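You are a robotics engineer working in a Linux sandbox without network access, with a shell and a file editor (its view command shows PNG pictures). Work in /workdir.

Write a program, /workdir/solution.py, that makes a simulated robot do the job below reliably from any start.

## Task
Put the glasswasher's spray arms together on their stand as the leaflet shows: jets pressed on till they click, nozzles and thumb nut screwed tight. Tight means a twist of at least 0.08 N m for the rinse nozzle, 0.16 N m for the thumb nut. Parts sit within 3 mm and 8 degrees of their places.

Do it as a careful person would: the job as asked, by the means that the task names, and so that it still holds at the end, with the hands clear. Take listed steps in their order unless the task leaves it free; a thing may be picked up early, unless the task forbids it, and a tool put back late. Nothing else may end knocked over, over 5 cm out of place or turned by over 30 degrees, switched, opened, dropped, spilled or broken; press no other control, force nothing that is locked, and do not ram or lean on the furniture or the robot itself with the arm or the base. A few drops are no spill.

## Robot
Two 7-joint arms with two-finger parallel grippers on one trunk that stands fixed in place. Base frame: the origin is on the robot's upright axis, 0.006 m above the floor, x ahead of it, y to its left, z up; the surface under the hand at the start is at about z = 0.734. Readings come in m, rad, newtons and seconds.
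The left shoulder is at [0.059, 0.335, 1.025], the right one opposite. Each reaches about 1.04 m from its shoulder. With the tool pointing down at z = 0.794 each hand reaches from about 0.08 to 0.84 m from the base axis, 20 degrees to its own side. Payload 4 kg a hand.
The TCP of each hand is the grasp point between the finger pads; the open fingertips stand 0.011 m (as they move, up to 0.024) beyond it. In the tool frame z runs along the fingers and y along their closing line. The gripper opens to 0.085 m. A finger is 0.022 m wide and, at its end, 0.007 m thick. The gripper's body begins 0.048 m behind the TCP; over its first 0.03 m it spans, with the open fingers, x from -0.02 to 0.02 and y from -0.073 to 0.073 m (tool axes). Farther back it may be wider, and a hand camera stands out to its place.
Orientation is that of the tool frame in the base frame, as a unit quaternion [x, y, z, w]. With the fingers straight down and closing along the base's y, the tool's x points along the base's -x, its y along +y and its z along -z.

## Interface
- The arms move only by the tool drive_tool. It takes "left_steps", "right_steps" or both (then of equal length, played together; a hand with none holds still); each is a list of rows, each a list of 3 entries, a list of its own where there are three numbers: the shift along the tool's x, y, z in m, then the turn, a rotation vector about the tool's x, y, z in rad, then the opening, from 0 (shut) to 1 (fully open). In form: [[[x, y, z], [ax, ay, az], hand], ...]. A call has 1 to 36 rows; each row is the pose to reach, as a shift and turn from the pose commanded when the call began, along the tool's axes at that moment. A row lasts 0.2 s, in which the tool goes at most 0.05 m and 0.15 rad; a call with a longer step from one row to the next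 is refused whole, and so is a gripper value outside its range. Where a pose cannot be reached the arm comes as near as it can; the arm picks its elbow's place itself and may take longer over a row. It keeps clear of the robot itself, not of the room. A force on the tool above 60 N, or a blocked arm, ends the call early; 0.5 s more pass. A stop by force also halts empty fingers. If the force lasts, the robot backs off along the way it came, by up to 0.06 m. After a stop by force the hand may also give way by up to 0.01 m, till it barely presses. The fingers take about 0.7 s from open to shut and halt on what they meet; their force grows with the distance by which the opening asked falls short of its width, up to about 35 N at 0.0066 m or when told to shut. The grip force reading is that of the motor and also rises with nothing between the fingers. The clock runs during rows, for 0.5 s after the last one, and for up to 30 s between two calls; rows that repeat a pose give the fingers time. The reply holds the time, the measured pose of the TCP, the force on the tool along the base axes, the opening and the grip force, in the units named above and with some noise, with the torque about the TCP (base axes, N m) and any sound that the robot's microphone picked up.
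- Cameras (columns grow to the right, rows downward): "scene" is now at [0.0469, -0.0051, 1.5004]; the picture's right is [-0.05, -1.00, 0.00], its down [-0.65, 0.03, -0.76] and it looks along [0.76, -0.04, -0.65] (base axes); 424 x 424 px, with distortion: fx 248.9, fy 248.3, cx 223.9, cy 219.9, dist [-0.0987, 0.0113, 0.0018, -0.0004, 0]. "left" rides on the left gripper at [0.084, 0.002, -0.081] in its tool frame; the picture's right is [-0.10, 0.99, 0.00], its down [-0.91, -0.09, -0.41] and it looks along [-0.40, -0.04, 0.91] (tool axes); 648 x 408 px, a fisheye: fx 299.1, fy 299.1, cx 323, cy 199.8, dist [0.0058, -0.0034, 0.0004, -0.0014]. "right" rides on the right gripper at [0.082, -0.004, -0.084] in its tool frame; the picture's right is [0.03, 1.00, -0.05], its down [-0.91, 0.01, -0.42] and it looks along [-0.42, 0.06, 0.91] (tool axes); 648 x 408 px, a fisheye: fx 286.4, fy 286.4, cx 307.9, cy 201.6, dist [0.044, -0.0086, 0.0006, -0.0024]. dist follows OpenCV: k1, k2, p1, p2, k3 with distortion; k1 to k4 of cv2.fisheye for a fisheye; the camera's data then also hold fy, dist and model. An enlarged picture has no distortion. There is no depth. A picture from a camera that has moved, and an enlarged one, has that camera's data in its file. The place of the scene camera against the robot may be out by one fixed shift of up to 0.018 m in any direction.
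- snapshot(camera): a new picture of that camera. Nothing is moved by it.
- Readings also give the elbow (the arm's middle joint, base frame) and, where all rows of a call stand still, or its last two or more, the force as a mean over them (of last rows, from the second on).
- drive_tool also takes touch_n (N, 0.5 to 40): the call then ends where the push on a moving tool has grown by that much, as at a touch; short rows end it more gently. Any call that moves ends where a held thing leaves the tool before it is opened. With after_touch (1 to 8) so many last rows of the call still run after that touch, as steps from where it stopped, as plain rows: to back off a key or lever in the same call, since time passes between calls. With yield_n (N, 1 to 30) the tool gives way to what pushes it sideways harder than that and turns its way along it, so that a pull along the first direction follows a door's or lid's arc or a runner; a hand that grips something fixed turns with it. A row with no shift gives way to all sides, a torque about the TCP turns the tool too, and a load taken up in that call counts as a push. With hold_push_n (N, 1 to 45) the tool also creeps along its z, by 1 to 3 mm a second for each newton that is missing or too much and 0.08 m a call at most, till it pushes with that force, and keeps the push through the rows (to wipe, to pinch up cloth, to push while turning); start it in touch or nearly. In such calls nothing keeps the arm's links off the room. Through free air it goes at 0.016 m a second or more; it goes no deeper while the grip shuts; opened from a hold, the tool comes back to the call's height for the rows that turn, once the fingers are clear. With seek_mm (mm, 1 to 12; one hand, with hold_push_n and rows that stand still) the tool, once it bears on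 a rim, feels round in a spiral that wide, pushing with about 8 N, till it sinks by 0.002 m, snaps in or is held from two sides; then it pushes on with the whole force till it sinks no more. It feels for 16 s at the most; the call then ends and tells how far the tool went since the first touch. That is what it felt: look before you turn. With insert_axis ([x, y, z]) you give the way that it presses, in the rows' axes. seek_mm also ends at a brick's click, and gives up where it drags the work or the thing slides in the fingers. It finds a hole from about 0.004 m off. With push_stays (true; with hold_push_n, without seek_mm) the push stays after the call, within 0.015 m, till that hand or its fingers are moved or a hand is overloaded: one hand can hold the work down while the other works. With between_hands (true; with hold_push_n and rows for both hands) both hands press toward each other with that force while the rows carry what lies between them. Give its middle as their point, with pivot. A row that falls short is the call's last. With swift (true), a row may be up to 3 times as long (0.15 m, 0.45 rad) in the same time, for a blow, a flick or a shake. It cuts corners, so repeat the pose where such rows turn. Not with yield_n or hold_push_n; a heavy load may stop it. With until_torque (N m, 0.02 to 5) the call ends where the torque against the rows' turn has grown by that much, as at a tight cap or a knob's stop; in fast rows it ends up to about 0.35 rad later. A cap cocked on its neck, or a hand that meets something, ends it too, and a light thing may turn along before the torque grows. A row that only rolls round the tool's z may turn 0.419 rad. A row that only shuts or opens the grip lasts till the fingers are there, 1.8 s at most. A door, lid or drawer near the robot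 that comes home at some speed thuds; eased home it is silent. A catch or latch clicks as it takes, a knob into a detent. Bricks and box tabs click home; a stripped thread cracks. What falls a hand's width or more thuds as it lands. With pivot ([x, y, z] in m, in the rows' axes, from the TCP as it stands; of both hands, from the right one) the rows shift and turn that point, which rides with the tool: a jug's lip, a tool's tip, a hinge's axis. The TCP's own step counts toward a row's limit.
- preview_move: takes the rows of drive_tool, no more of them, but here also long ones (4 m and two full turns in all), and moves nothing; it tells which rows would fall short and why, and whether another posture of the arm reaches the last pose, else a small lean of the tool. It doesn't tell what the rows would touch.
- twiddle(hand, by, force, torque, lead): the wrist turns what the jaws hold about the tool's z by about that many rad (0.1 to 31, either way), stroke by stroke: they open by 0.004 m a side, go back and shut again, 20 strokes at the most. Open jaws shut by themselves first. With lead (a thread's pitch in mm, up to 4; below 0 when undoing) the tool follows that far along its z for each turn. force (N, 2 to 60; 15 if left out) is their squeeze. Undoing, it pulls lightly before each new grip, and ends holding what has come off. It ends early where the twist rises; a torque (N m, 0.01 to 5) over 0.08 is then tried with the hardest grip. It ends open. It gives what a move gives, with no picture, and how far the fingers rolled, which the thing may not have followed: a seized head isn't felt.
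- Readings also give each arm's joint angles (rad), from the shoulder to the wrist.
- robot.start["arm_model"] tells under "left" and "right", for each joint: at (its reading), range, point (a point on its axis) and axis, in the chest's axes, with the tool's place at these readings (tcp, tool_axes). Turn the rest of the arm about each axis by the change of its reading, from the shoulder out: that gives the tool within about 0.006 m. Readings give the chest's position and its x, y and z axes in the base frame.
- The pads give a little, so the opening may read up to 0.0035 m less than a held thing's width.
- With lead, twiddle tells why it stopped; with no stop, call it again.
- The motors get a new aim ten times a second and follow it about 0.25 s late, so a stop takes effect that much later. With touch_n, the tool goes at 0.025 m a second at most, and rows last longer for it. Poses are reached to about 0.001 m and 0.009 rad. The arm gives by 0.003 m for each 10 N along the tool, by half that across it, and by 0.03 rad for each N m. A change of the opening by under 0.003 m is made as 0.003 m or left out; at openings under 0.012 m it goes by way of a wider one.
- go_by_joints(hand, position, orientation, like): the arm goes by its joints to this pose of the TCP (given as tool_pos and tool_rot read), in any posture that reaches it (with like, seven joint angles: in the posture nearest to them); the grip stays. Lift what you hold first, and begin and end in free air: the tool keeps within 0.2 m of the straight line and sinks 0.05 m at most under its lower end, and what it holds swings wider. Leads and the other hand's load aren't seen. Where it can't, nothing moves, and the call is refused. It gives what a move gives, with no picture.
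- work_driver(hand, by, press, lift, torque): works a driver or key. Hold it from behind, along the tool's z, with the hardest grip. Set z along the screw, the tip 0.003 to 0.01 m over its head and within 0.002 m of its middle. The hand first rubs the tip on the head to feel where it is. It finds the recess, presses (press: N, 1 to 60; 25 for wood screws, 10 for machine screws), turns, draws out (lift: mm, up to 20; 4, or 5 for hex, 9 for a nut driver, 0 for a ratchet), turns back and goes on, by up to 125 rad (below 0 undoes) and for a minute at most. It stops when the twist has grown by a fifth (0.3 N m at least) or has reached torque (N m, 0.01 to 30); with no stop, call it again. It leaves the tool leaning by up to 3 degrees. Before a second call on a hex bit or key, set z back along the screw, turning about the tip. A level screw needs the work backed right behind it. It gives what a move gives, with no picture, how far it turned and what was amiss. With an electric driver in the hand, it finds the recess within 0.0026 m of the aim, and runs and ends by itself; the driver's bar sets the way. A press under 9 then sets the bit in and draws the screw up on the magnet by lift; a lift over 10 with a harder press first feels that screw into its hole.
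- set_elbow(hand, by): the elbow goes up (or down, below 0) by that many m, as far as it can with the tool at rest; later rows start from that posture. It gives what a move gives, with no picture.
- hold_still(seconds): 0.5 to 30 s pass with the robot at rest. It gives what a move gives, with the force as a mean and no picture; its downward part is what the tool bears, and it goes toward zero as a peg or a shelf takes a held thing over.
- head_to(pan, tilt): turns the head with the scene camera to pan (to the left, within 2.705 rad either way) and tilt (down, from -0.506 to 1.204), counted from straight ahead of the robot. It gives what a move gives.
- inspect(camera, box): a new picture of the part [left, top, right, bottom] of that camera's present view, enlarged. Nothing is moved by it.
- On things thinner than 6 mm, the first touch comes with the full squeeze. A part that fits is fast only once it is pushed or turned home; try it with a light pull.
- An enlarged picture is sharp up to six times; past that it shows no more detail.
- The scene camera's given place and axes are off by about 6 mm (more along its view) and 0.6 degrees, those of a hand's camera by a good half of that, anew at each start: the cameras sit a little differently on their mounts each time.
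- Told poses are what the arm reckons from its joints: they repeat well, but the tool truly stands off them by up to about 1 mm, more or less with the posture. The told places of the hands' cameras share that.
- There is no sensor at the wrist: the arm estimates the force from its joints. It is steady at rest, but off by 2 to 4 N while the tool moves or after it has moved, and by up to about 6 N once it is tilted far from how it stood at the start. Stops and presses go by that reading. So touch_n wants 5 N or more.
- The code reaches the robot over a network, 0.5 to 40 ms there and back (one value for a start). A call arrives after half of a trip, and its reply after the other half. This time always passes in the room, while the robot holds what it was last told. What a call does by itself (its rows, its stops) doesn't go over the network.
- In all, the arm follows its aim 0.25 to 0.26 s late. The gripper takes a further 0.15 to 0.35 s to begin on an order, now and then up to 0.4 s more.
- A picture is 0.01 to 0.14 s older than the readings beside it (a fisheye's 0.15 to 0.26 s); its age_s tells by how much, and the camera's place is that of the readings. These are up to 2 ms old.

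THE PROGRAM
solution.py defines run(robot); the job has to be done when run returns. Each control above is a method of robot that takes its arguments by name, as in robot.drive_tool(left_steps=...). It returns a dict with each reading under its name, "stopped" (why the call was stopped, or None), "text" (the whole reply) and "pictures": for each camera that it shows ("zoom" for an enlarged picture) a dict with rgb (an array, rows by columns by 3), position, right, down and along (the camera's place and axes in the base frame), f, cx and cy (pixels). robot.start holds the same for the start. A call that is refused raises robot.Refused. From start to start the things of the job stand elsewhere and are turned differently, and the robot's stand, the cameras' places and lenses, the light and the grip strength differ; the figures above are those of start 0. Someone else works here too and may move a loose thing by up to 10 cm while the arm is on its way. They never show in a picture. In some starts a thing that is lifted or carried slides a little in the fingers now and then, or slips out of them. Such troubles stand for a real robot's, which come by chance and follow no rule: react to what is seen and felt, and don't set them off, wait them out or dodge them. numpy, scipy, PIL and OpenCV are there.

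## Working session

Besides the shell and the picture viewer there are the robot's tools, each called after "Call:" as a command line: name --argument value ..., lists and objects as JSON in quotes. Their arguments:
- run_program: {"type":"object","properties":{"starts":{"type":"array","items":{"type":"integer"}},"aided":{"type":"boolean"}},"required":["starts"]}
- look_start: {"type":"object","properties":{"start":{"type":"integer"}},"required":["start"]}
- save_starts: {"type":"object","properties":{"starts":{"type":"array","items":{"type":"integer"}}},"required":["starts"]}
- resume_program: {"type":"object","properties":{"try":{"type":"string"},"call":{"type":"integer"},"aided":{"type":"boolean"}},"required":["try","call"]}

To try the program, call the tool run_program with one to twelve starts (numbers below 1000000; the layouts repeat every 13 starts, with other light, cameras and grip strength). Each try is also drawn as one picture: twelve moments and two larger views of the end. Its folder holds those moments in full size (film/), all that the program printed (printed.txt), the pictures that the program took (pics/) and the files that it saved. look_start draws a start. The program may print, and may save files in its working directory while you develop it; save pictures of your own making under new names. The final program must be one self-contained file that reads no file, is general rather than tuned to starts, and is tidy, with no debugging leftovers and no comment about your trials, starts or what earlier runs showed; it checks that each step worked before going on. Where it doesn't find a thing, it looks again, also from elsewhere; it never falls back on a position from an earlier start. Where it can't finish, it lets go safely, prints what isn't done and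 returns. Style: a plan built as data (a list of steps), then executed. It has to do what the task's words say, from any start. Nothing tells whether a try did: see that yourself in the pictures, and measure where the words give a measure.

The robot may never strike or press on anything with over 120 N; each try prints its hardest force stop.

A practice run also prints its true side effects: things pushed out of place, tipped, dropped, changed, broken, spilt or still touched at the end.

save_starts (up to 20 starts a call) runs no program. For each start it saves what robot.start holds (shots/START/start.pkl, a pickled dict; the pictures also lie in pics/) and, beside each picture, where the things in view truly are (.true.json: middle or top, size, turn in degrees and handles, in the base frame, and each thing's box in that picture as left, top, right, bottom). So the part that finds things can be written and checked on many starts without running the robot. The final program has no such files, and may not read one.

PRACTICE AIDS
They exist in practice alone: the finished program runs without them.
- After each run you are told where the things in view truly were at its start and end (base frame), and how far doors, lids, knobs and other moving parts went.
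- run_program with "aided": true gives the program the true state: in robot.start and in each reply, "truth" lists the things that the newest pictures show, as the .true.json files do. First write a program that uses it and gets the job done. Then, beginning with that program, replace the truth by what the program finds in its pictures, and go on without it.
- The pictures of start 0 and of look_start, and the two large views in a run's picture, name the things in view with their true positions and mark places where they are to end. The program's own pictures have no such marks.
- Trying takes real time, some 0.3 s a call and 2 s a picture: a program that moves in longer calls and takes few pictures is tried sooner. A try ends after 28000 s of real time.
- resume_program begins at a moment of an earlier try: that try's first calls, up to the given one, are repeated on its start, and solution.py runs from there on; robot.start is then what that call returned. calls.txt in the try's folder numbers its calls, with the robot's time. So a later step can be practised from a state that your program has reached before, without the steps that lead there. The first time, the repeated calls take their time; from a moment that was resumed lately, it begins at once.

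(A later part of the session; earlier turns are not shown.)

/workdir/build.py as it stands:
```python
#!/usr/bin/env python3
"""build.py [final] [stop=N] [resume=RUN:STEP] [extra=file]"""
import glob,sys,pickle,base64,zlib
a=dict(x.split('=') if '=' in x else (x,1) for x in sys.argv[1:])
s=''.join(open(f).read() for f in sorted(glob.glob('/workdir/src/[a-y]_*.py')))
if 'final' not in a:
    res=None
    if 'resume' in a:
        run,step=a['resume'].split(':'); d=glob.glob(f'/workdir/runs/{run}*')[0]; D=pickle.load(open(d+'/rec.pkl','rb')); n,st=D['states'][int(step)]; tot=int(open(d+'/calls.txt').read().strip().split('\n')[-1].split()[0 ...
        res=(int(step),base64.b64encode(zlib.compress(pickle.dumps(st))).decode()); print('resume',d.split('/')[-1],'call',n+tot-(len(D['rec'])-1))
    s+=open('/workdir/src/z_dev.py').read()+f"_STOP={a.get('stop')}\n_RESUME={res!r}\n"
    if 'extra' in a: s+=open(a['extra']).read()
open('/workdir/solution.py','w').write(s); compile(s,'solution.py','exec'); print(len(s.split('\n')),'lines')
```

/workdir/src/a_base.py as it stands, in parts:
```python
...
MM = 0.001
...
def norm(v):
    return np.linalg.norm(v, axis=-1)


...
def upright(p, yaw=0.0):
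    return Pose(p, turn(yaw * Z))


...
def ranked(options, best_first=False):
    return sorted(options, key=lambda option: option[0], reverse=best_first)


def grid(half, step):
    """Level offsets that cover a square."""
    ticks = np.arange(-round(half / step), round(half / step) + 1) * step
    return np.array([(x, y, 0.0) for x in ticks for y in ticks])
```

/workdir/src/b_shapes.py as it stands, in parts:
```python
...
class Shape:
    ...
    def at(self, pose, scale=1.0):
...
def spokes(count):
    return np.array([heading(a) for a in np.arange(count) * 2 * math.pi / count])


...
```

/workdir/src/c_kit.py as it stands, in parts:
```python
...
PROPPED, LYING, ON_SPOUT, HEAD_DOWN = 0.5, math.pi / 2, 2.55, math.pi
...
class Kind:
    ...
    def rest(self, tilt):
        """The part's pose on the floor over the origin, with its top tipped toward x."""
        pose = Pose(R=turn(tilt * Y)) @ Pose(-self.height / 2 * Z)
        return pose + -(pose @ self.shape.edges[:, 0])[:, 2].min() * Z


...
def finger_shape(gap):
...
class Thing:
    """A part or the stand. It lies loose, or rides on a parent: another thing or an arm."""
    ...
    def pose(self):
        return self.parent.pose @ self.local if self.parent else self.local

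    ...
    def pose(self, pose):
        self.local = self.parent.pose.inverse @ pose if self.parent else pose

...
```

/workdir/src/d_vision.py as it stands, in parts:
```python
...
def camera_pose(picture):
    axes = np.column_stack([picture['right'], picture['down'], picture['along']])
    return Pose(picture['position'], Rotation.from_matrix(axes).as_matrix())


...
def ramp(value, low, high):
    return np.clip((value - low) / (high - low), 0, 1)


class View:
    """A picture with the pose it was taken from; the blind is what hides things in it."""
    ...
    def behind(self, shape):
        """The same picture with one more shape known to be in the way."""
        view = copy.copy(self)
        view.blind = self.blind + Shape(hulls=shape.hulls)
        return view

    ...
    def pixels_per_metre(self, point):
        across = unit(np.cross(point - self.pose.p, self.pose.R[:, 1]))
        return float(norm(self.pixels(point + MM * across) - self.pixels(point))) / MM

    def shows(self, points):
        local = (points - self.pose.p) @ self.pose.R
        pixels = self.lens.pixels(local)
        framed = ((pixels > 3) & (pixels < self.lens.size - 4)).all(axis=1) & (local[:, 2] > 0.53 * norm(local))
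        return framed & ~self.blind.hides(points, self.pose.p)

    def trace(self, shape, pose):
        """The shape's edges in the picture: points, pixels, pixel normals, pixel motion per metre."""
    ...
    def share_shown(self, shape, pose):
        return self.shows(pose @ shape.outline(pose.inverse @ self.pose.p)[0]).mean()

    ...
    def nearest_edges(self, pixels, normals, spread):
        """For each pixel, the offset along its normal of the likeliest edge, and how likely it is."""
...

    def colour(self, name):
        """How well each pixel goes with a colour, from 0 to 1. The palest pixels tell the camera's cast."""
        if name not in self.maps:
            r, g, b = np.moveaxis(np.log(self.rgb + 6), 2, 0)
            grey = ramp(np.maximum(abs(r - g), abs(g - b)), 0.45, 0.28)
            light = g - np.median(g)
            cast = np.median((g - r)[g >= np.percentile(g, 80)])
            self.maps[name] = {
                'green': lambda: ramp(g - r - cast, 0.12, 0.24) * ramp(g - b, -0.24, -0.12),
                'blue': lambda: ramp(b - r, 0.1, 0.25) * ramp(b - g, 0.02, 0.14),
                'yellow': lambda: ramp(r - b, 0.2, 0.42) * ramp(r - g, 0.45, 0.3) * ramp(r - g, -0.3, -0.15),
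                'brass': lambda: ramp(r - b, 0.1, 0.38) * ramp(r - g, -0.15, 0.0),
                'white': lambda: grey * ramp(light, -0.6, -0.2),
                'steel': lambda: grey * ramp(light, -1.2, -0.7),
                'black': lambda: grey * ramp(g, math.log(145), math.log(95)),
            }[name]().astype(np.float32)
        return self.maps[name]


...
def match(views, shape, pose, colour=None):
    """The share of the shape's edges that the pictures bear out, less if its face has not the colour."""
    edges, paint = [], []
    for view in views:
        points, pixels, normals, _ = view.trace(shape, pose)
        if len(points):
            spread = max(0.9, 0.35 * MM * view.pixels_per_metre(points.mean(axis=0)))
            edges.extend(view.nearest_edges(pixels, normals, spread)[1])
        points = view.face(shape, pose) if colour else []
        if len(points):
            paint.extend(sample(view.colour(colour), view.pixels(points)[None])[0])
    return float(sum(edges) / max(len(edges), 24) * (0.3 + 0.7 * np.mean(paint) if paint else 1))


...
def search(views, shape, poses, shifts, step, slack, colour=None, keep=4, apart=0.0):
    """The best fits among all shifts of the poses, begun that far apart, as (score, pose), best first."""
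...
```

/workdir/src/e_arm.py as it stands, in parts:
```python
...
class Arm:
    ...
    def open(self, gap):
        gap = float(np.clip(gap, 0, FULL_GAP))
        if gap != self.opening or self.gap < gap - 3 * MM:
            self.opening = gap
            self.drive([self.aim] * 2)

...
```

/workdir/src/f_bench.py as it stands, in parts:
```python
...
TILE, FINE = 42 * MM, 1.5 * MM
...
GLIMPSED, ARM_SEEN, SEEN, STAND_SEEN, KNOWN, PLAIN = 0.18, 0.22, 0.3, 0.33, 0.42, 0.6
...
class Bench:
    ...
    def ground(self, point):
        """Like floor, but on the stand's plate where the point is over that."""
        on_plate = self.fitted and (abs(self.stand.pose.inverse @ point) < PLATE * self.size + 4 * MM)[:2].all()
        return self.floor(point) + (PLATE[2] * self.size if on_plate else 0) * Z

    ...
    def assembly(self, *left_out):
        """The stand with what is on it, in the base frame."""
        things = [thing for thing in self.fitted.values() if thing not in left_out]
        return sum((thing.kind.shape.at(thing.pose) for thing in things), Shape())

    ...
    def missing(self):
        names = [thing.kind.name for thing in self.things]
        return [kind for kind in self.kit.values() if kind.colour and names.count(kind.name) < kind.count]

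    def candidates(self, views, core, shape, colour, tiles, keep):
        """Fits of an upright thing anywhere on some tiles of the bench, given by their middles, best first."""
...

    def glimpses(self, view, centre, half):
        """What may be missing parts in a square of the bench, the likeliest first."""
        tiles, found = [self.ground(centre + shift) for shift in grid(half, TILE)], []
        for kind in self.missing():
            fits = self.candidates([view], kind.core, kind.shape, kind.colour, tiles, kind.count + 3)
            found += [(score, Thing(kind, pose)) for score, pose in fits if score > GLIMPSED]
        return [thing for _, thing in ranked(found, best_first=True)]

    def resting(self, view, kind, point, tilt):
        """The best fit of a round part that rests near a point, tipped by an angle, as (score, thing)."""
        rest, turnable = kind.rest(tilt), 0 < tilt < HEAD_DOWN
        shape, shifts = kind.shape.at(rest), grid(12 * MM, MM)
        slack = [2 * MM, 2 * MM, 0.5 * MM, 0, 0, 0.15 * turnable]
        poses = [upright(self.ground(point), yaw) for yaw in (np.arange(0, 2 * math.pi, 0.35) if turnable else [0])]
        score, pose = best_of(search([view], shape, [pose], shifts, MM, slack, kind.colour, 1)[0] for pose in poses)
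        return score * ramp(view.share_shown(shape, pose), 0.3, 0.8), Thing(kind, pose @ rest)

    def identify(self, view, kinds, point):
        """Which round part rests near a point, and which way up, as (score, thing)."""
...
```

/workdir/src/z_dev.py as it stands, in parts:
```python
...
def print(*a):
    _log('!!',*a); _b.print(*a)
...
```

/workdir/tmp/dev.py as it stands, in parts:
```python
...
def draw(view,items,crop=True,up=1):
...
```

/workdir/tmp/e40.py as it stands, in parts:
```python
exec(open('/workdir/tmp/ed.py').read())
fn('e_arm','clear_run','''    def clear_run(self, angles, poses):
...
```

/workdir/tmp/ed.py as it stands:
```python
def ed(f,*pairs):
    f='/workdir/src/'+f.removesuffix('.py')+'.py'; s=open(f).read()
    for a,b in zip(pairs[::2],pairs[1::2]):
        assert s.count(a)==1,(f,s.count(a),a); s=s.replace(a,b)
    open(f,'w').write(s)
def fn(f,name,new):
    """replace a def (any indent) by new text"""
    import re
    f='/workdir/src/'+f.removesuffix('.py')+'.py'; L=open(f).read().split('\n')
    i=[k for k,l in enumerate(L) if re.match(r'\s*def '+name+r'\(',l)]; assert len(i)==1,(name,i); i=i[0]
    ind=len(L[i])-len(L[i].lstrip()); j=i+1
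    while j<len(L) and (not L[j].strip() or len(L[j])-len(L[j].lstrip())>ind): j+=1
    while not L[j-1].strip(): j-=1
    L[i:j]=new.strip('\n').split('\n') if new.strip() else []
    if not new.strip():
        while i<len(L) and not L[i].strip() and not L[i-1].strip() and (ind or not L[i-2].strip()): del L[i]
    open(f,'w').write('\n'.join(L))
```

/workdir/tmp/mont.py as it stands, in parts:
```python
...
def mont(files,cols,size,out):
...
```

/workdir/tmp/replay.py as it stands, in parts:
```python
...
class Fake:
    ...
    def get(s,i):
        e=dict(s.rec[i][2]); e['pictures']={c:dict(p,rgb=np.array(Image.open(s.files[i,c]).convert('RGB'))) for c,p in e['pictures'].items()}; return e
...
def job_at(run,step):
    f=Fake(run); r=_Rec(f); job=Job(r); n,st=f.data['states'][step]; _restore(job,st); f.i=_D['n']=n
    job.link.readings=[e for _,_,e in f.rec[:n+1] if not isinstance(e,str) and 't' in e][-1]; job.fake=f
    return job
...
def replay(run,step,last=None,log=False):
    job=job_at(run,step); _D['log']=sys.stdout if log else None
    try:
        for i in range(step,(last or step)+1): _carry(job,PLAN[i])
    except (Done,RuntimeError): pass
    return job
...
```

```bash
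cd /workdir; python3 - <<'EOF'
import glob,re
for f in sorted(glob.glob('/workdir/runs/051_*/log.txt')):
    out=[]; 
    for blk in open(f).read().split('choose_stance')[1:]:
        P=re.findall(r'PU (\d+) held False jet t(-?\d+) arm t(-?\d+) y(\S+) stand t(-?\d+) y(\S+)',blk)
        P=[p for p in P if p[0]!='4']
        out.append(f"lean{blk.split()[2]} F{P[-1][0]} jt{max(int(p[1]) for p in P)}/{max(int(p[2]) for p in P)} st{max(int(p[4]) for p in P)}")
    print(f.split('/')[3][-2:],' | '.join(out))
EOF
grep -n "^==\|^!!\|identify" runs/051_start60/log.txt | cut -c1-190 | sed -n 14,60p
```

```text
53 lean0.00 F22 jt3/4 st0 | lean0.15 F18 jt4/4 st0 | lean0.30 F18 jt3/3 st0 | lean0.00 F30 jt3/5 st0
55 lean0.15 F18 jt2/4 st0 | lean0.30 F26 jt8/4 st0 | lean0.00 F26 jt4/4 st0 | lean0.00 F18 jt4/4 st0
57 lean0.00 F22 jt4/4 st0 | lean0.00 F26 jt4/4 st0 | lean0.30 F22 jt4/4 st0 | lean0.00 F26 jt4/4 st0
58 lean0.00 F18 jt3/4 st0 | lean0.00 F18 jt4/4 st0 | lean0.30 F26 jt4/4 st0 | lean0.00 F18 jt4/4 st0
60 lean0.00 F22 jt4/4 st0 | lean0.00 F22 jt4/4 st0 | lean0.00 F26 jt5/4 st0 | lean0.00 F18 jt4/4 st0
61 lean0.00 F18 jt4/3 st0 | lean0.00 F22 jt4/4 st0 | lean0.00 F18 jt4/4 st0 | lean0.00 F26 jt4/4 st0
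62 lean0.00 F30 jt4/5 st0 | lean0.00 F18 jt4/4 st0 | lean0.00 F30 jt4/4 st0 | lean0.00 F26 jt4/4 st0
103:    identify 0.96 jet err[1.3 0.3 0.1] tilt 0.0/0 [781 -297 762] | jet.0:.96 jet3.1:.57
104:== 3 find the stand  (call 51, t 78, cpu 12, wall 97)
110:== 4 put on the lower bush  (call 54, t 85, cpu 13, wall 103)
126:!! put on the lower bush: the bush is no longer between the fingers
154:    identify 0.31 bush err[1.7 -1.3 0.9] tilt 90.0/90 [481 -553 765] | bus.0:.03 bus.5:.00 bus1.6:.31
170:    identify 0.00 bush err[-232.2 204.1 -3.6] tilt 0.0/0 [94 -350 756] | bus.0:.00 bus.5:.00 bus1.6:.00
174:    identify 0.00 bush err[-173.6 -72.5 -3.8] tilt 0.0/0 [152 -626 756] | bus.0:.00 bus.5:.00 bus1.6:.00
186:    identify 0.05 bush err[-30.5 306.7 1.3] tilt 90.0/90 [448 -245 765] | bus.0:.00 bus.5:.00 bus1.6:.05
188:    identify 0.15 bush err[40.4 399.4 -1.0] tilt 28.6/90 [519 -153 763] | bus.0:.13 bus.5:.17 bus1.6:.02
200:    identify 0.13 bush err[171.3 112.6 13.0] tilt 90.0/90 [650 -439 777] | bus.0:.08 bus.5:.10 bus1.6:.13
206:    identify 0.00 bush err[231.8 -108.8 -7.7] tilt 0.0/90 [711 -661 756] | bus.0:.00 bus.5:.00 bus1.6:.00
208:    identify 0.00 bush err[232.1 -122.1 -7.7] tilt 0.0/90 [711 -674 756] | bus.0:.00 bus.5:.00 bus1.6:.00
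212:    identify 0.00 bush err[232.2 -110.7 -7.7] tilt 0.0/90 [711 -663 756] | bus.0:.00 bus.5:.00 bus1.6:.00
214:    identify 0.00 bush err[239.8 -84.5 -7.7] tilt 0.0/90 [719 -637 756] | bus.0:.00 bus.5:.00 bus1.6:.00
218:    identify 0.11 bush err[148.5 63.4 13.0] tilt 90.0/90 [628 -489 777] | bus.0:.05 bus.5:.09 bus1.6:.11
230:    identify 0.24 bush err[223.8 -117.6 1.2] tilt 90.0/90 [703 -670 765] | bus.0:.16 bus.5:.24 bus1.6:.24
234:    identify 0.24 bush err[246.6 -76.4 1.2] tilt 90.0/90 [726 -628 765] | bus.0:.21 bus.5:.22 bus1.6:.24
289:== 5 put on the wash arm  (call 162, t 231, cpu 29, wall 291)
309:    identify 0.00 bush err[-58.5 -31.9 -3.7] tilt 0.0/90 [421 -584 760] | bus.0:.00 bus.5:.00 bus1.6:.00
314:    identify 0.41 bush err[1.7 -1.2 1.0] tilt 90.0/90 [481 -553 765] | bus.0:.06 bus.5:.00 bus1.6:.41
322:    identify 0.43 bush err[15.1 68.9 0.0] tilt 90.0/0 [647 -389 777] | bus.0:.11 bus.5:.18 bus1.6:.43
332:    identify 0.00 bush err[-383.2 208.6 -7.6] tilt 0.0/90 [96 -343 756] | bus.0:.00 bus.5:.00 bus1.6:.00
344:    identify 0.00 bush err[33.5 90.9 -20.7] tilt 0.0/0 [666 -367 756] | bus.0:.00 bus.5:.00 bus1.6:.00
348:    identify 0.04 bush err[-184.3 212.7 -11.7] tilt 90.0/0 [448 -245 765] | bus.0:.00 bus.5:.01 bus1.6:.04
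354:    identify 0.25 bush err[290.9 310.9 -11.8] tilt 90.0/0 [923 -147 765] | bus.0:.07 bus.5:.08 bus1.6:.25
366:    identify 0.00 bush err[77.8 -203.3 -20.7] tilt 0.0/0 [710 -661 756] | bus.0:.00 bus.5:.00 bus1.6:.00
368:    identify 0.00 bush err[74.3 -217.6 -20.7] tilt 0.0/0 [706 -676 756] | bus.0:.00 bus.5:.00 bus1.6:.00
372:    identify 0.00 bush err[79.1 -204.6 -20.7] tilt 0.0/0 [711 -663 756] | bus.0:.00 bus.5:.00 bus1.6:.00
374:    identify 0.00 bush err[86.6 -178.3 -20.7] tilt 0.0/0 [719 -636 756] | bus.0:.00 bus.5:.00 bus1.6:.00
378:    identify 0.11 bush err[-23.6 -29.9 0.0] tilt 90.0/0 [608 -488 777] | bus.0:.05 bus.5:.08 bus1.6:.11
386:    identify 0.00 bush err[-129.6 89.8 -7.7] tilt 0.0/90 [349 -462 756] | bus.0:.00 bus.5:.00 bus1.6:.00
392:    identify 0.23 bush err[69.9 -211.6 -11.8] tilt 90.0/0 [702 -670 765] | bus.0:.16 bus.5:.22 bus1.6:.23
396:    identify 0.24 bush err[93.3 -170.4 -11.7] tilt 90.0/0 [725 -628 765] | bus.0:.21 bus.5:.22 bus1.6:.24
398:    identify 0.25 bush err[96.8 -183.5 -20.7] tilt 0.0/0 [729 -642 756] | bus.0:.25 bus.5:.23 bus1.6:.24
455:== 6 click on jet 1  (call 260, t 347, cpu 47, wall 468)
464:    identify 0.16 bush err[5.2 84.4 -2.1] tilt 28.6/0 [637 -374 775] | bus.0:.13 bus.5:.18 bus1.6:.14
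472:    identify 0.00 bush err[-43.7 -91.4 -20.6] tilt 0.0/0 [588 -549 756] | bus.0:.00 bus.5:.00 bus1.6:.00
481:    identify 0.57 bush err[2.0 76.7 0.0] tilt 90.0/0 [634 -381 777] | bus.0:.12 bus.5:.14 bus1.6:.57
483:    identify 0.62 bush err[1.8 -1.7 1.0] tilt 90.0/90 [481 -554 765] | bus.0:.05 bus.5:.00 bus1.6:.62
485:    identify 0.44 bush err[13.4 69.9 0.1] tilt 90.0/0 [645 -388 777] | bus.0:.13 bus.5:.17 bus1.6:.44
489:    identify 0.45 bush err[72.4 49.9 -11.8] tilt 90.0/0 [704 -408 765] | bus.0:.11 bus.5:.13 bus1.6:.45
493:    identify 0.00 bush err[-11.3 11.7 -7.7] tilt 0.0/90 [468 -540 756] | bus.0:.00 bus.5:.00 bus1.6:.00
497:    identify 0.56 bush err[0.8 77.3 0.1] tilt 90.0/0 [633 -381 777] | bus.0:.12 bus.5:.15 bus1.6:.56
671:== 7 click on jet 2  (call 393, t 573, cpu 61, wall 746)
755:== 8 click on jet 3  (call 437, t 644, cpu 65, wall 842)
853:== 9 click on jet 4  (call 485, t 722, cpu 72, wall 952)
1019:== end (call 590, t 914, cpu 80, wall 1165)
```

```bash
cd /workdir && cat > tmp/s7.py <<'EOF'
exec(open('/workdir/tmp/replay.py').read())
import re
def cases(run,minscore=0.3,kindname=None):
    d=f'/workdir/runs/{run}'; step=0; n=0; out=[]
    for l in open(d+'/log.txt'):
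        m=re.match(r'== (\d+)',l)
        if m: step=int(m[1])
        m=re.match(r' #(\d+) inspect',l)
        if m: n=int(m[1])
        m=re.match(r' +identify (\S+) (\w+) err\[([^\]]*)\] tilt (\S+)/(\d+) \[([^\]]*)\]',l)
        if m and step>3:
            real=norm(np.array(m[3].split(),float))<6
            if float(m[1])>minscore or real: out.append((step,n,float(m[1]),m[2],real,int(m[5]),np.array(m[6].split(),float)/1000))
    return out
def view_at(run,step,n):
    job=job_at(run,step); f=job.fake; e=f.get(n); p=e['pictures']['zoom']; arm=next(a for a in job.arms if a.side==f.rec[n][1]['camera'])
    job.link.readings=[e for _,_,e in f.rec[:n] if not isinstance(e,str) and 't' in e][-1]
    return job,View(p,camera_pose(p)@arm.mount_error,finger_shape(arm.gap).at(arm.pose))
if __name__=='__main__' and len(sys.argv)>1:
    ims=[]
    for step,n,sc,k,real,tilt,pt in cases(sys.argv[1])[:8]:
        job,v=view_at(sys.argv[1],step,n); b=job.bench; s,t=b.identify(v,[b.kit[k]],pt); vb=v.behind(b.assembly())
        print(step,n,real,sc,f'{s:.2f} edges {match([vb],t.kind.shape,t.pose):.2f} with colour {match([vb],t.kind.shape,t.pose,t.kind.colour):.2f} shown {vb.share_shown(t.kind.shape,t.pose):.2f}')
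        ims.append(draw(v,[(t.kind.shape,t.pose)],up=1))
    mont(ims,4,380,'/workdir/tmp/a.png')
EOF
python3 tmp/s7.py 051_start60
```

```text
4 84 True 0.31 0.31 edges 0.68 with colour 0.68 shown 0.53
5 179 True 0.41 0.41 edges 0.65 with colour 0.65 shown 0.62
5 183 False 0.43 0.43 edges 0.43 with colour 0.43 shown 1.00
6 277 False 0.57 0.57 edges 0.57 with colour 0.57 shown 1.00
6 278 True 0.62 0.40 edges 0.63 with colour 0.63 shown 0.62
6 279 False 0.44 0.57 edges 0.57 with colour 0.57 shown 1.00
6 281 False 0.45 0.45 edges 0.45 with colour 0.45 shown 1.00
6 285 False 0.56 0.55 edges 0.55 with colour 0.55 shown 0.86
```

View /workdir/tmp/a.png

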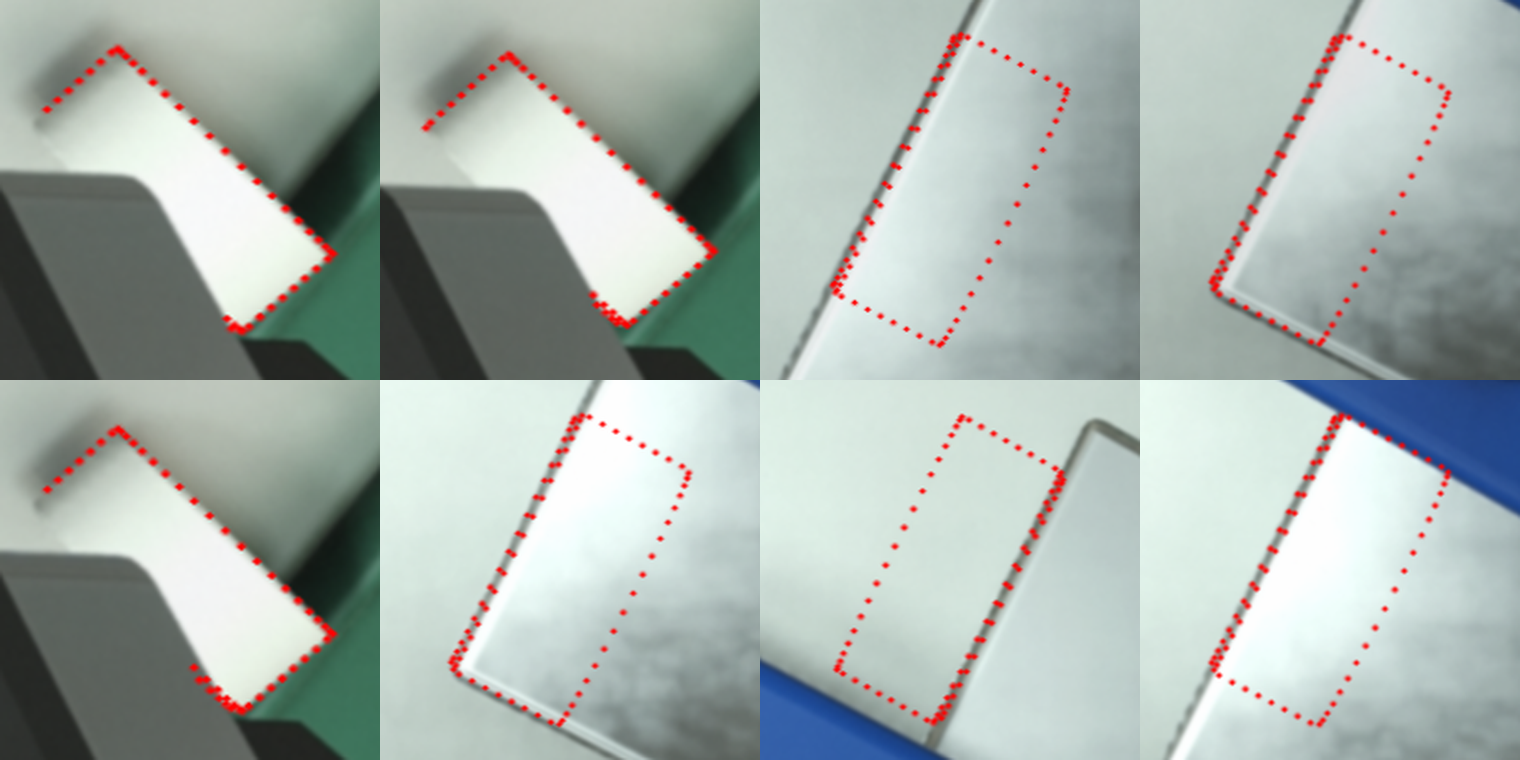

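```bash
cd /workdir; cat > tmp/s8.py <<'EOF'
import sys; runs=sys.argv[1:]; sys.argv=sys.argv[:1]
exec(open('/workdir/tmp/s7.py').read())
import functools
Fake=functools.lru_cache(None)(Fake)
def weakest(view,shape,pose):
    points,pixels,normals,_=view.trace(shape,pose)
    likely=view.nearest_edges(pixels,normals,max(.9,.35*MM*view.pixels_per_metre(points.mean(0))))[1]
    along=pixels@spokes(12)[:,:2].T; halves=along>=(along.min(0)+along.max(0))/2
    return (likely@halves/halves.sum(0)).min()
for run in runs:
    seen=[]; out=[]
    for step,n,sc,k,real,tilt,pt in cases(run,0.38):
        if real and tilt<5 and sc>.65: continue
        if sum(norm(pt-q)<.006 for q in seen)>=2: continue
        seen.append(pt)
        job,v=view_at(run,step,n); b=job.bench; s,t=b.identify(v,[b.kit[k]],pt); vb=v.behind(b.assembly())
        if s>.3: out.append(f"{'R' if real else 'f'}:{k[:3]}{tilt if real else ''}:{s:.2f}/{weakest(vb,t.kind.shape,t.pose):.2f}".replace('0.','.'))
    print(*out,flush=True)
EOF
nproc; time (ls -d runs/043_* runs/051_start60 | sed 's/runs\///' | timeout 550 xargs -P 6 -n 1 python3 tmp/s8.py > tmp/s8.txt 2>&1); tr ' ' '\n' < tmp/s8.txt | grep '^R' | sort -t/ -k2 | tr '\n' ' '; echo; echo; tr ' ' '\n' < tmp/s8.txt | grep '^f' | sort -t/ -k2 | tr '\n' ' '; grep -c Traceback tmp/s8.txt
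```

```text
2
R:nut85:.41/.32 R:nut85:.41/.35 R:sle90:.53/.41 R:jet90:.59/.43 R:noz145:.52/.47 R:jet90:.56/.48 R:noz90:.55/.49 R:bus90:.41/.51 R:noz145:.56/.54 R:noz90:.58/.54 R:noz90:.61/.54 R:nut0:.59/.54 R:bus90:.31/.55 R:jet90:.64/.55 R:jet90:.72/.57 R:nut0:.62/.57 R:noz90:.62/.59 R:noz90:.65/.60 R:nut180:.70/.63 R:jet90:.72/.66 R:jet90:.75/.67 R:sle180:.77/.68 R:jet90:.76/.69 R:bus180:.76/.72 R:bus29:.68/.72 R:sle90:.77/.74 R:jet90:.78/.75 R:jet90:.79/.76 R:jet180:.75/.79 

f:sle:.42/.01 f:jet:.45/.02 f:sle:.45/.02 f:jet:.44/.03 f:bus:.45/.04 f:bus:.55/.04 f:jet:.34/.04 f:noz:.40/.04 f:noz:.42/.05 f:sle:.39/.05 f:sle:.51/.05 f:bus:.43/.08 f:jet:.43/.11 f:noz:.34/.13 f:noz:.39/.17 f:bus:.57/.21 f:bus:.57/.23 f:jet:.55/.42 f:jet:.55/.45 f:noz:.62/.45 f:noz:.61/.49 0
real	0m22.141s
user	0m42.093s
sys	0m1.513s
```

```bash
cd /workdir && python3 - <<'EOF'
exec(open('/workdir/tmp/ed.py').read())
ed('d_vision','''    def colour(self, name):''','''    def support(self, shape, pose):
        """The pixels of the shape's edges, and how well the picture bears each of them out."""
        points, pixels, normals, _ = self.trace(shape, pose)
        if not len(points):
            return pixels, np.zeros(0)
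        spread = max(0.9, 0.35 * MM * self.pixels_per_metre(points.mean(axis=0)))
        return pixels, self.nearest_edges(pixels, normals, spread)[1]

    def weakest_side(self, shape, pose):
        """How well the picture bears out the worst half of the shape's edges."""
        pixels, support = self.support(shape, pose)
        if not len(pixels):
            return 0.0
        along = pixels @ spokes(12)[:, :2].T
        halves = along >= (along.min(axis=0) + along.max(axis=0)) / 2
        return float((support @ halves / halves.sum(axis=0)).min())

    def colour(self, name):''',
'''        points, pixels, normals, _ = view.trace(shape, pose)
        if len(points):
            spread = max(0.9, 0.35 * MM * view.pixels_per_metre(points.mean(axis=0)))
            edges.extend(view.nearest_edges(pixels, normals, spread)[1])
''','''        edges.extend(view.support(shape, pose)[1])
''')
ed('f_bench','''        return score * ramp(view.share_shown(shape, pose), 0.3, 0.8), Thing(kind, pose @ rest)
''','''        if turnable:
            score = min(score, 1.4 * view.weakest_side(shape, pose))
        return score * ramp(view.share_shown(shape, pose), 0.3, 0.8), Thing(kind, pose @ rest)
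''')
fn('f_bench','glimpses','''
    def fallen(self, view, kind, tiles):
        """Fits of a round part that lies on its side anywhere on some tiles of the bench."""
        shape = kind.core.at(kind.rest(LYING))
        poses = [upright(tile, yaw) for tile in tiles for yaw in np.linspace(0, math.pi, 8, endpoint=False)]
        slack = [2 * MM, 2 * MM, 0.5 * MM, 0, 0, 0.2]
        fits = search([view], shape, poses, grid(TILE / 2, FINE), FINE, slack, kind.colour, 40, 10 * MM)
        return [(score / 2, pose) for score, pose in fits if view.weakest_side(shape, pose) > SEEN][:3]

    def glimpses(self, view, centre, half):
        """What may be missing parts in a square of the bench, the likeliest first."""
        tiles, found = [self.ground(centre + shift) for shift in grid(half, TILE)], []
        for kind in self.missing():
            fits = self.candidates([view], kind.core, kind.shape, kind.colour, tiles, kind.count + 3)
            fits += self.fallen(view, kind, tiles) if kind.round and self.fitted else []
            found += [(score, Thing(kind, pose)) for score, pose in fits if score > GLIMPSED]
        return [thing for _, thing in ranked(found, best_first=True)]
''')
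EOF
cat > tmp/s9.py <<'EOF'
import sys,time; sys.argv=sys.argv[:1]
exec(open('/workdir/tmp/s7.py').read())
import functools
Fake=functools.lru_cache(None)(Fake)
run='051_start60'; f=Fake(run); P=np.array([.479,-.552,.764]); st=f.data['states']
for n,(name,kw,e) in enumerate(f.rec[:300]):
    if name=='inspect' and n>62 and kw['box'][2]-kw['box'][0]>200:
        step=max(k for k in st if st[k][0]<=n); job,v=view_at(run,step,n); b=job.bench; kind=b.kit['bush']
        if not v.shows(P[None])[0] or v.pose.p[2]<1.05: continue
        a=v.pose.R[:,2]; c=v.pose.p+a*(b.table-v.pose.p[2])/a[2]; tiles=[b.ground(c+s) for s in grid(.19,TILE)]
        t=time.time(); up=b.candidates([v],kind.core,kind.shape,kind.colour,tiles,5); t1=time.time(); ly=b.fallen(v,kind,tiles); t2=time.time()
        d=lambda F:' '.join(f'{s:.2f}'+('*' if norm((p.p-P)[:2])<.012 else '') for s,p in F if s>GLIMPSED)
        print(n,'off',(1000*(P-c)[:2]).round(),'upright:',d(up),'| lying:',d(ly),f'| {t1-t:.1f}s {t2-t1:.1f}s','ident %.2f'%b.identify(v,[kind],P)[0],flush=True)
EOF
time python3 tmp/s9.py
```

```text
70 off [ -63. -117.] upright: 0.26 0.24 | lying: 0.27* | 0.3s 1.7s ident 0.45
74 off [171.  38.] upright: 0.72 0.23 | lying: 0.29* | 0.3s 1.7s ident 0.54
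81 off [ -53. -120.] upright: 0.28 0.26 0.26 | lying: 0.30* 0.19 | 0.2s 1.6s ident 0.61
83 off [ -80. -181.] upright: 0.25* 0.23* 0.20 | lying:  | 0.2s 1.2s ident 0.43
86 off [ -80. -180.] upright: 0.25* 0.23* 0.21 | lying:  | 0.2s 1.5s ident 0.12
87 off [ -80. -180.] upright: 0.24* 0.22 | lying:  | 0.2s 1.2s ident 0.24
91 off [152. -22.] upright: 0.75 0.36 0.35 | lying:  | 0.2s 1.6s ident 0.12
92 off [152. -22.] upright: 0.71 0.28 0.20* | lying: 0.30* | 0.2s 1.5s ident 0.60
94 off [152. -22.] upright: 0.68 0.31 | lying: 0.29* | 0.2s 1.6s ident 0.57
96 off [152. -22.] upright: 0.69 0.31 | lying: 0.28* 0.27* | 0.2s 1.5s ident 0.51
97 off [151. -22.] upright: 0.69 | lying: 0.29* | 0.2s 1.6s ident 0.59
109 off [  5. -79.] upright: 0.79 0.19 | lying: 0.32* 0.22 0.21 | 0.2s 1.5s ident 0.63
112 off [  5. -79.] upright: 0.78 0.35 0.18 | lying: 0.31* 0.26 | 0.2s 1.5s ident 0.60
115 off [  5. -79.] upright: 0.78 | lying: 0.32* | 0.2s 1.7s ident 0.64
123 off [217.  78.] upright: 0.75 0.43 0.22 | lying: 0.29* 0.26 0.21 | 0.2s 1.6s ident 0.59
124 off [217.  78.] upright: 0.76 0.27 | lying: 0.28* 0.22 0.22 | 0.3s 1.7s ident 0.49
125 off [217.  78.] upright: 0.75 0.33 0.24 | lying: 0.28* 0.23 0.22 | 0.2s 1.6s ident 0.48
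127 off [217.  78.] upright: 0.73 | lying: 0.32 0.27* 0.19 | 0.2s 1.2s ident 0.46
168 off [170.  37.] upright: 0.28 | lying: 0.33* | 0.3s 1.7s ident 0.56
175 off [ -51. -123.] upright: 0.57 0.39 0.35 0.28 | lying: 0.34* 0.21 0.18 | 0.2s 1.7s ident 0.60
178 off [ -78. -181.] upright: 0.46 0.23* 0.23* | lying:  | 0.2s 1.2s ident 0.25
181 off [ -78. -181.] upright: 0.42 0.23* 0.23 0.23* | lying:  | 0.2s 1.5s ident 0.21
182 off [ -78. -181.] upright: 0.44 0.25* 0.23* | lying:  | 0.2s 1.2s ident 0.27
187 off [151. -24.] upright: 0.39 | lying:  | 0.2s 1.6s ident 0.15
188 off [151. -24.] upright: 0.29 0.18* | lying: 0.30* | 0.2s 1.5s ident 0.60
190 off [151. -24.] upright: 0.31 | lying: 0.28* | 0.2s 1.6s ident 0.47
191 off [151. -24.] upright: 0.31 | lying: 0.29* 0.21* | 0.2s 1.5s ident 0.57
192 off [151. -24.] upright:  | lying: 0.30* 0.21* | 0.2s 1.6s ident 0.50
205 off [  6. -82.] upright: 0.49 0.24 0.22 | lying: 0.34* | 0.2s 1.6s ident 0.70
207 off [  6. -82.] upright: 0.21 0.20 | lying: 0.35* | 0.2s 1.5s ident 0.69
210 off [  6. -82.] upright: 0.39 0.25 0.20 | lying: 0.34* | 0.2s 1.6s ident 0.67
218 off [216.  80.] upright: 0.40 0.22 | lying: 0.25* 0.21 0.20 | 0.2s 1.6s ident 0.52
220 off [216.  80.] upright: 0.27 | lying: 0.28* 0.22 0.22 | 0.2s 1.6s ident 0.42
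221 off [216.  80.] upright: 0.32 0.28 | lying: 0.28* 0.22 0.22 | 0.2s 1.5s ident 0.51
223 off [216.  80.] upright:  | lying: 0.32 0.20 | 0.2s 1.2s ident 0.22
270 off [170.  37.] upright: 0.28 | lying: 0.33* | 0.2s 1.7s ident 0.57
274 off [ -52. -120.] upright:  | lying: 0.28* | 0.3s 1.7s ident 0.59
276 off [ -80. -180.] upright: 0.21* | lying: 0.27 | 0.2s 1.2s ident 0.32
282 off [ -80. -180.] upright: 0.23* | lying: 0.27 | 0.2s 1.5s ident 0.47
284 off [ -80. -180.] upright: 0.24* 0.24* 0.19* | lying: 0.27 | 0.2s 1.2s ident 0.44
real	1m31.055s
user	1m30.526s
sys	0m0.700s
```

```bash
cd /workdir; ./build.py final; awk 'length>120' solution.py; ./build.py resume=051_start60:5
```

```text
2344 lines
resume 051_start60 call 162
2472 lines
```

Call:
resume_program --try "051_start60" --call 162 --aided true

```text
start 60: the program ran to its end; ended at 1394 s after 537 calls; force stops 0; side effects: none; picture: runs/052_start60/film.png
truly, at the start (base frame, m): spindle stand middle [0.632, -0.458, 0.816], turned -121.0 degrees; bearing bush middle [0.326, -0.554, 0.76], turned 180.0 degrees; wash arm middle [0.834, -0.162, 0.766], turned 146.0 degrees; spacer sleeve middle [0.446, -0.627, 0.768], turned 122.0 degrees; rinse arm middle [0.318, -0.724, 0.764], turned 162.0 degrees; bearing bush middle [0.405, -0.698, 0.76], turned 115.0 degrees; wash jet middle [0.805, -0.271, 0.762], turned -43.0 degrees; wash jet middle [0.348, -0.643, 0.762], turned 55.0 degrees; wash jet middle [0.377, -0.572, 0.762], turned -118.0 degrees; rinse nozzle middle [0.68, -0.254, 0.763], turned 3.0 degrees; rinse nozzle middle [0.748, -0.17, 0.763], turned 153.0 degrees; thumb nut middle [0.281, -0.606, 0.763], turned -39.0 degrees; parts tray middle [0.375, -0.667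, 0.756], turned -125.0 degrees; glasswasher arm set leaflet middle [0.682, -0.808, 0.882], turned -126.0 degrees
truly, at the end (base frame, m): spindle stand middle [0.632, -0.458, 0.816], turned -121.0 degrees; wash arm middle [0.632, -0.457, 0.797], turned -122.0 degrees; spacer sleeve middle [0.632, -0.458, 0.821], turned 112.0 degrees; rinse arm middle [0.632, -0.458, 0.847], turned 147.0 degrees; bearing bush middle [0.632, -0.458, 0.862], turned -51.0 degrees; wash jet middle [0.57, -0.557, 0.811], turned -104.0 degrees; wash jet middle [0.694, -0.358, 0.811], turned 101.0 degrees; wash jet middle [0.666, -0.404, 0.811], turned -85.0 degrees; wash jet middle [0.598, -0.511, 0.811], turned -140.0 degrees; rinse nozzle middle [0.71, -0.508, 0.86], turned -50.0 degrees; rinse nozzle middle [0.554, -0.408, 0.86], turned 86.0 degrees; thumb nut middle [0.632, -0.458, 0.88], turned -150.0 degrees; parts tray middle [0.375, -0.667, 0.756], turned -125.0 degrees
The spray arms are assembled.
```

```bash
cd /workdir && ./build.py final && awk 'length>120' solution.py; cp solution.py old/solution_053.py; cp -r src old/src_053; tail -8 solution.py
```

```text
2344 lines
    return False


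def run(robot):
    job = Job(robot)
    left = list(itertools.dropwhile(lambda step: carry_out(job, step), PLAN))
    left += [] if carry_out(job, WITHDRAW) else [WITHDRAW]
    print('Not done: ' + '; '.join(step.words for step in left) if left else 'The spray arms are assembled.')
```

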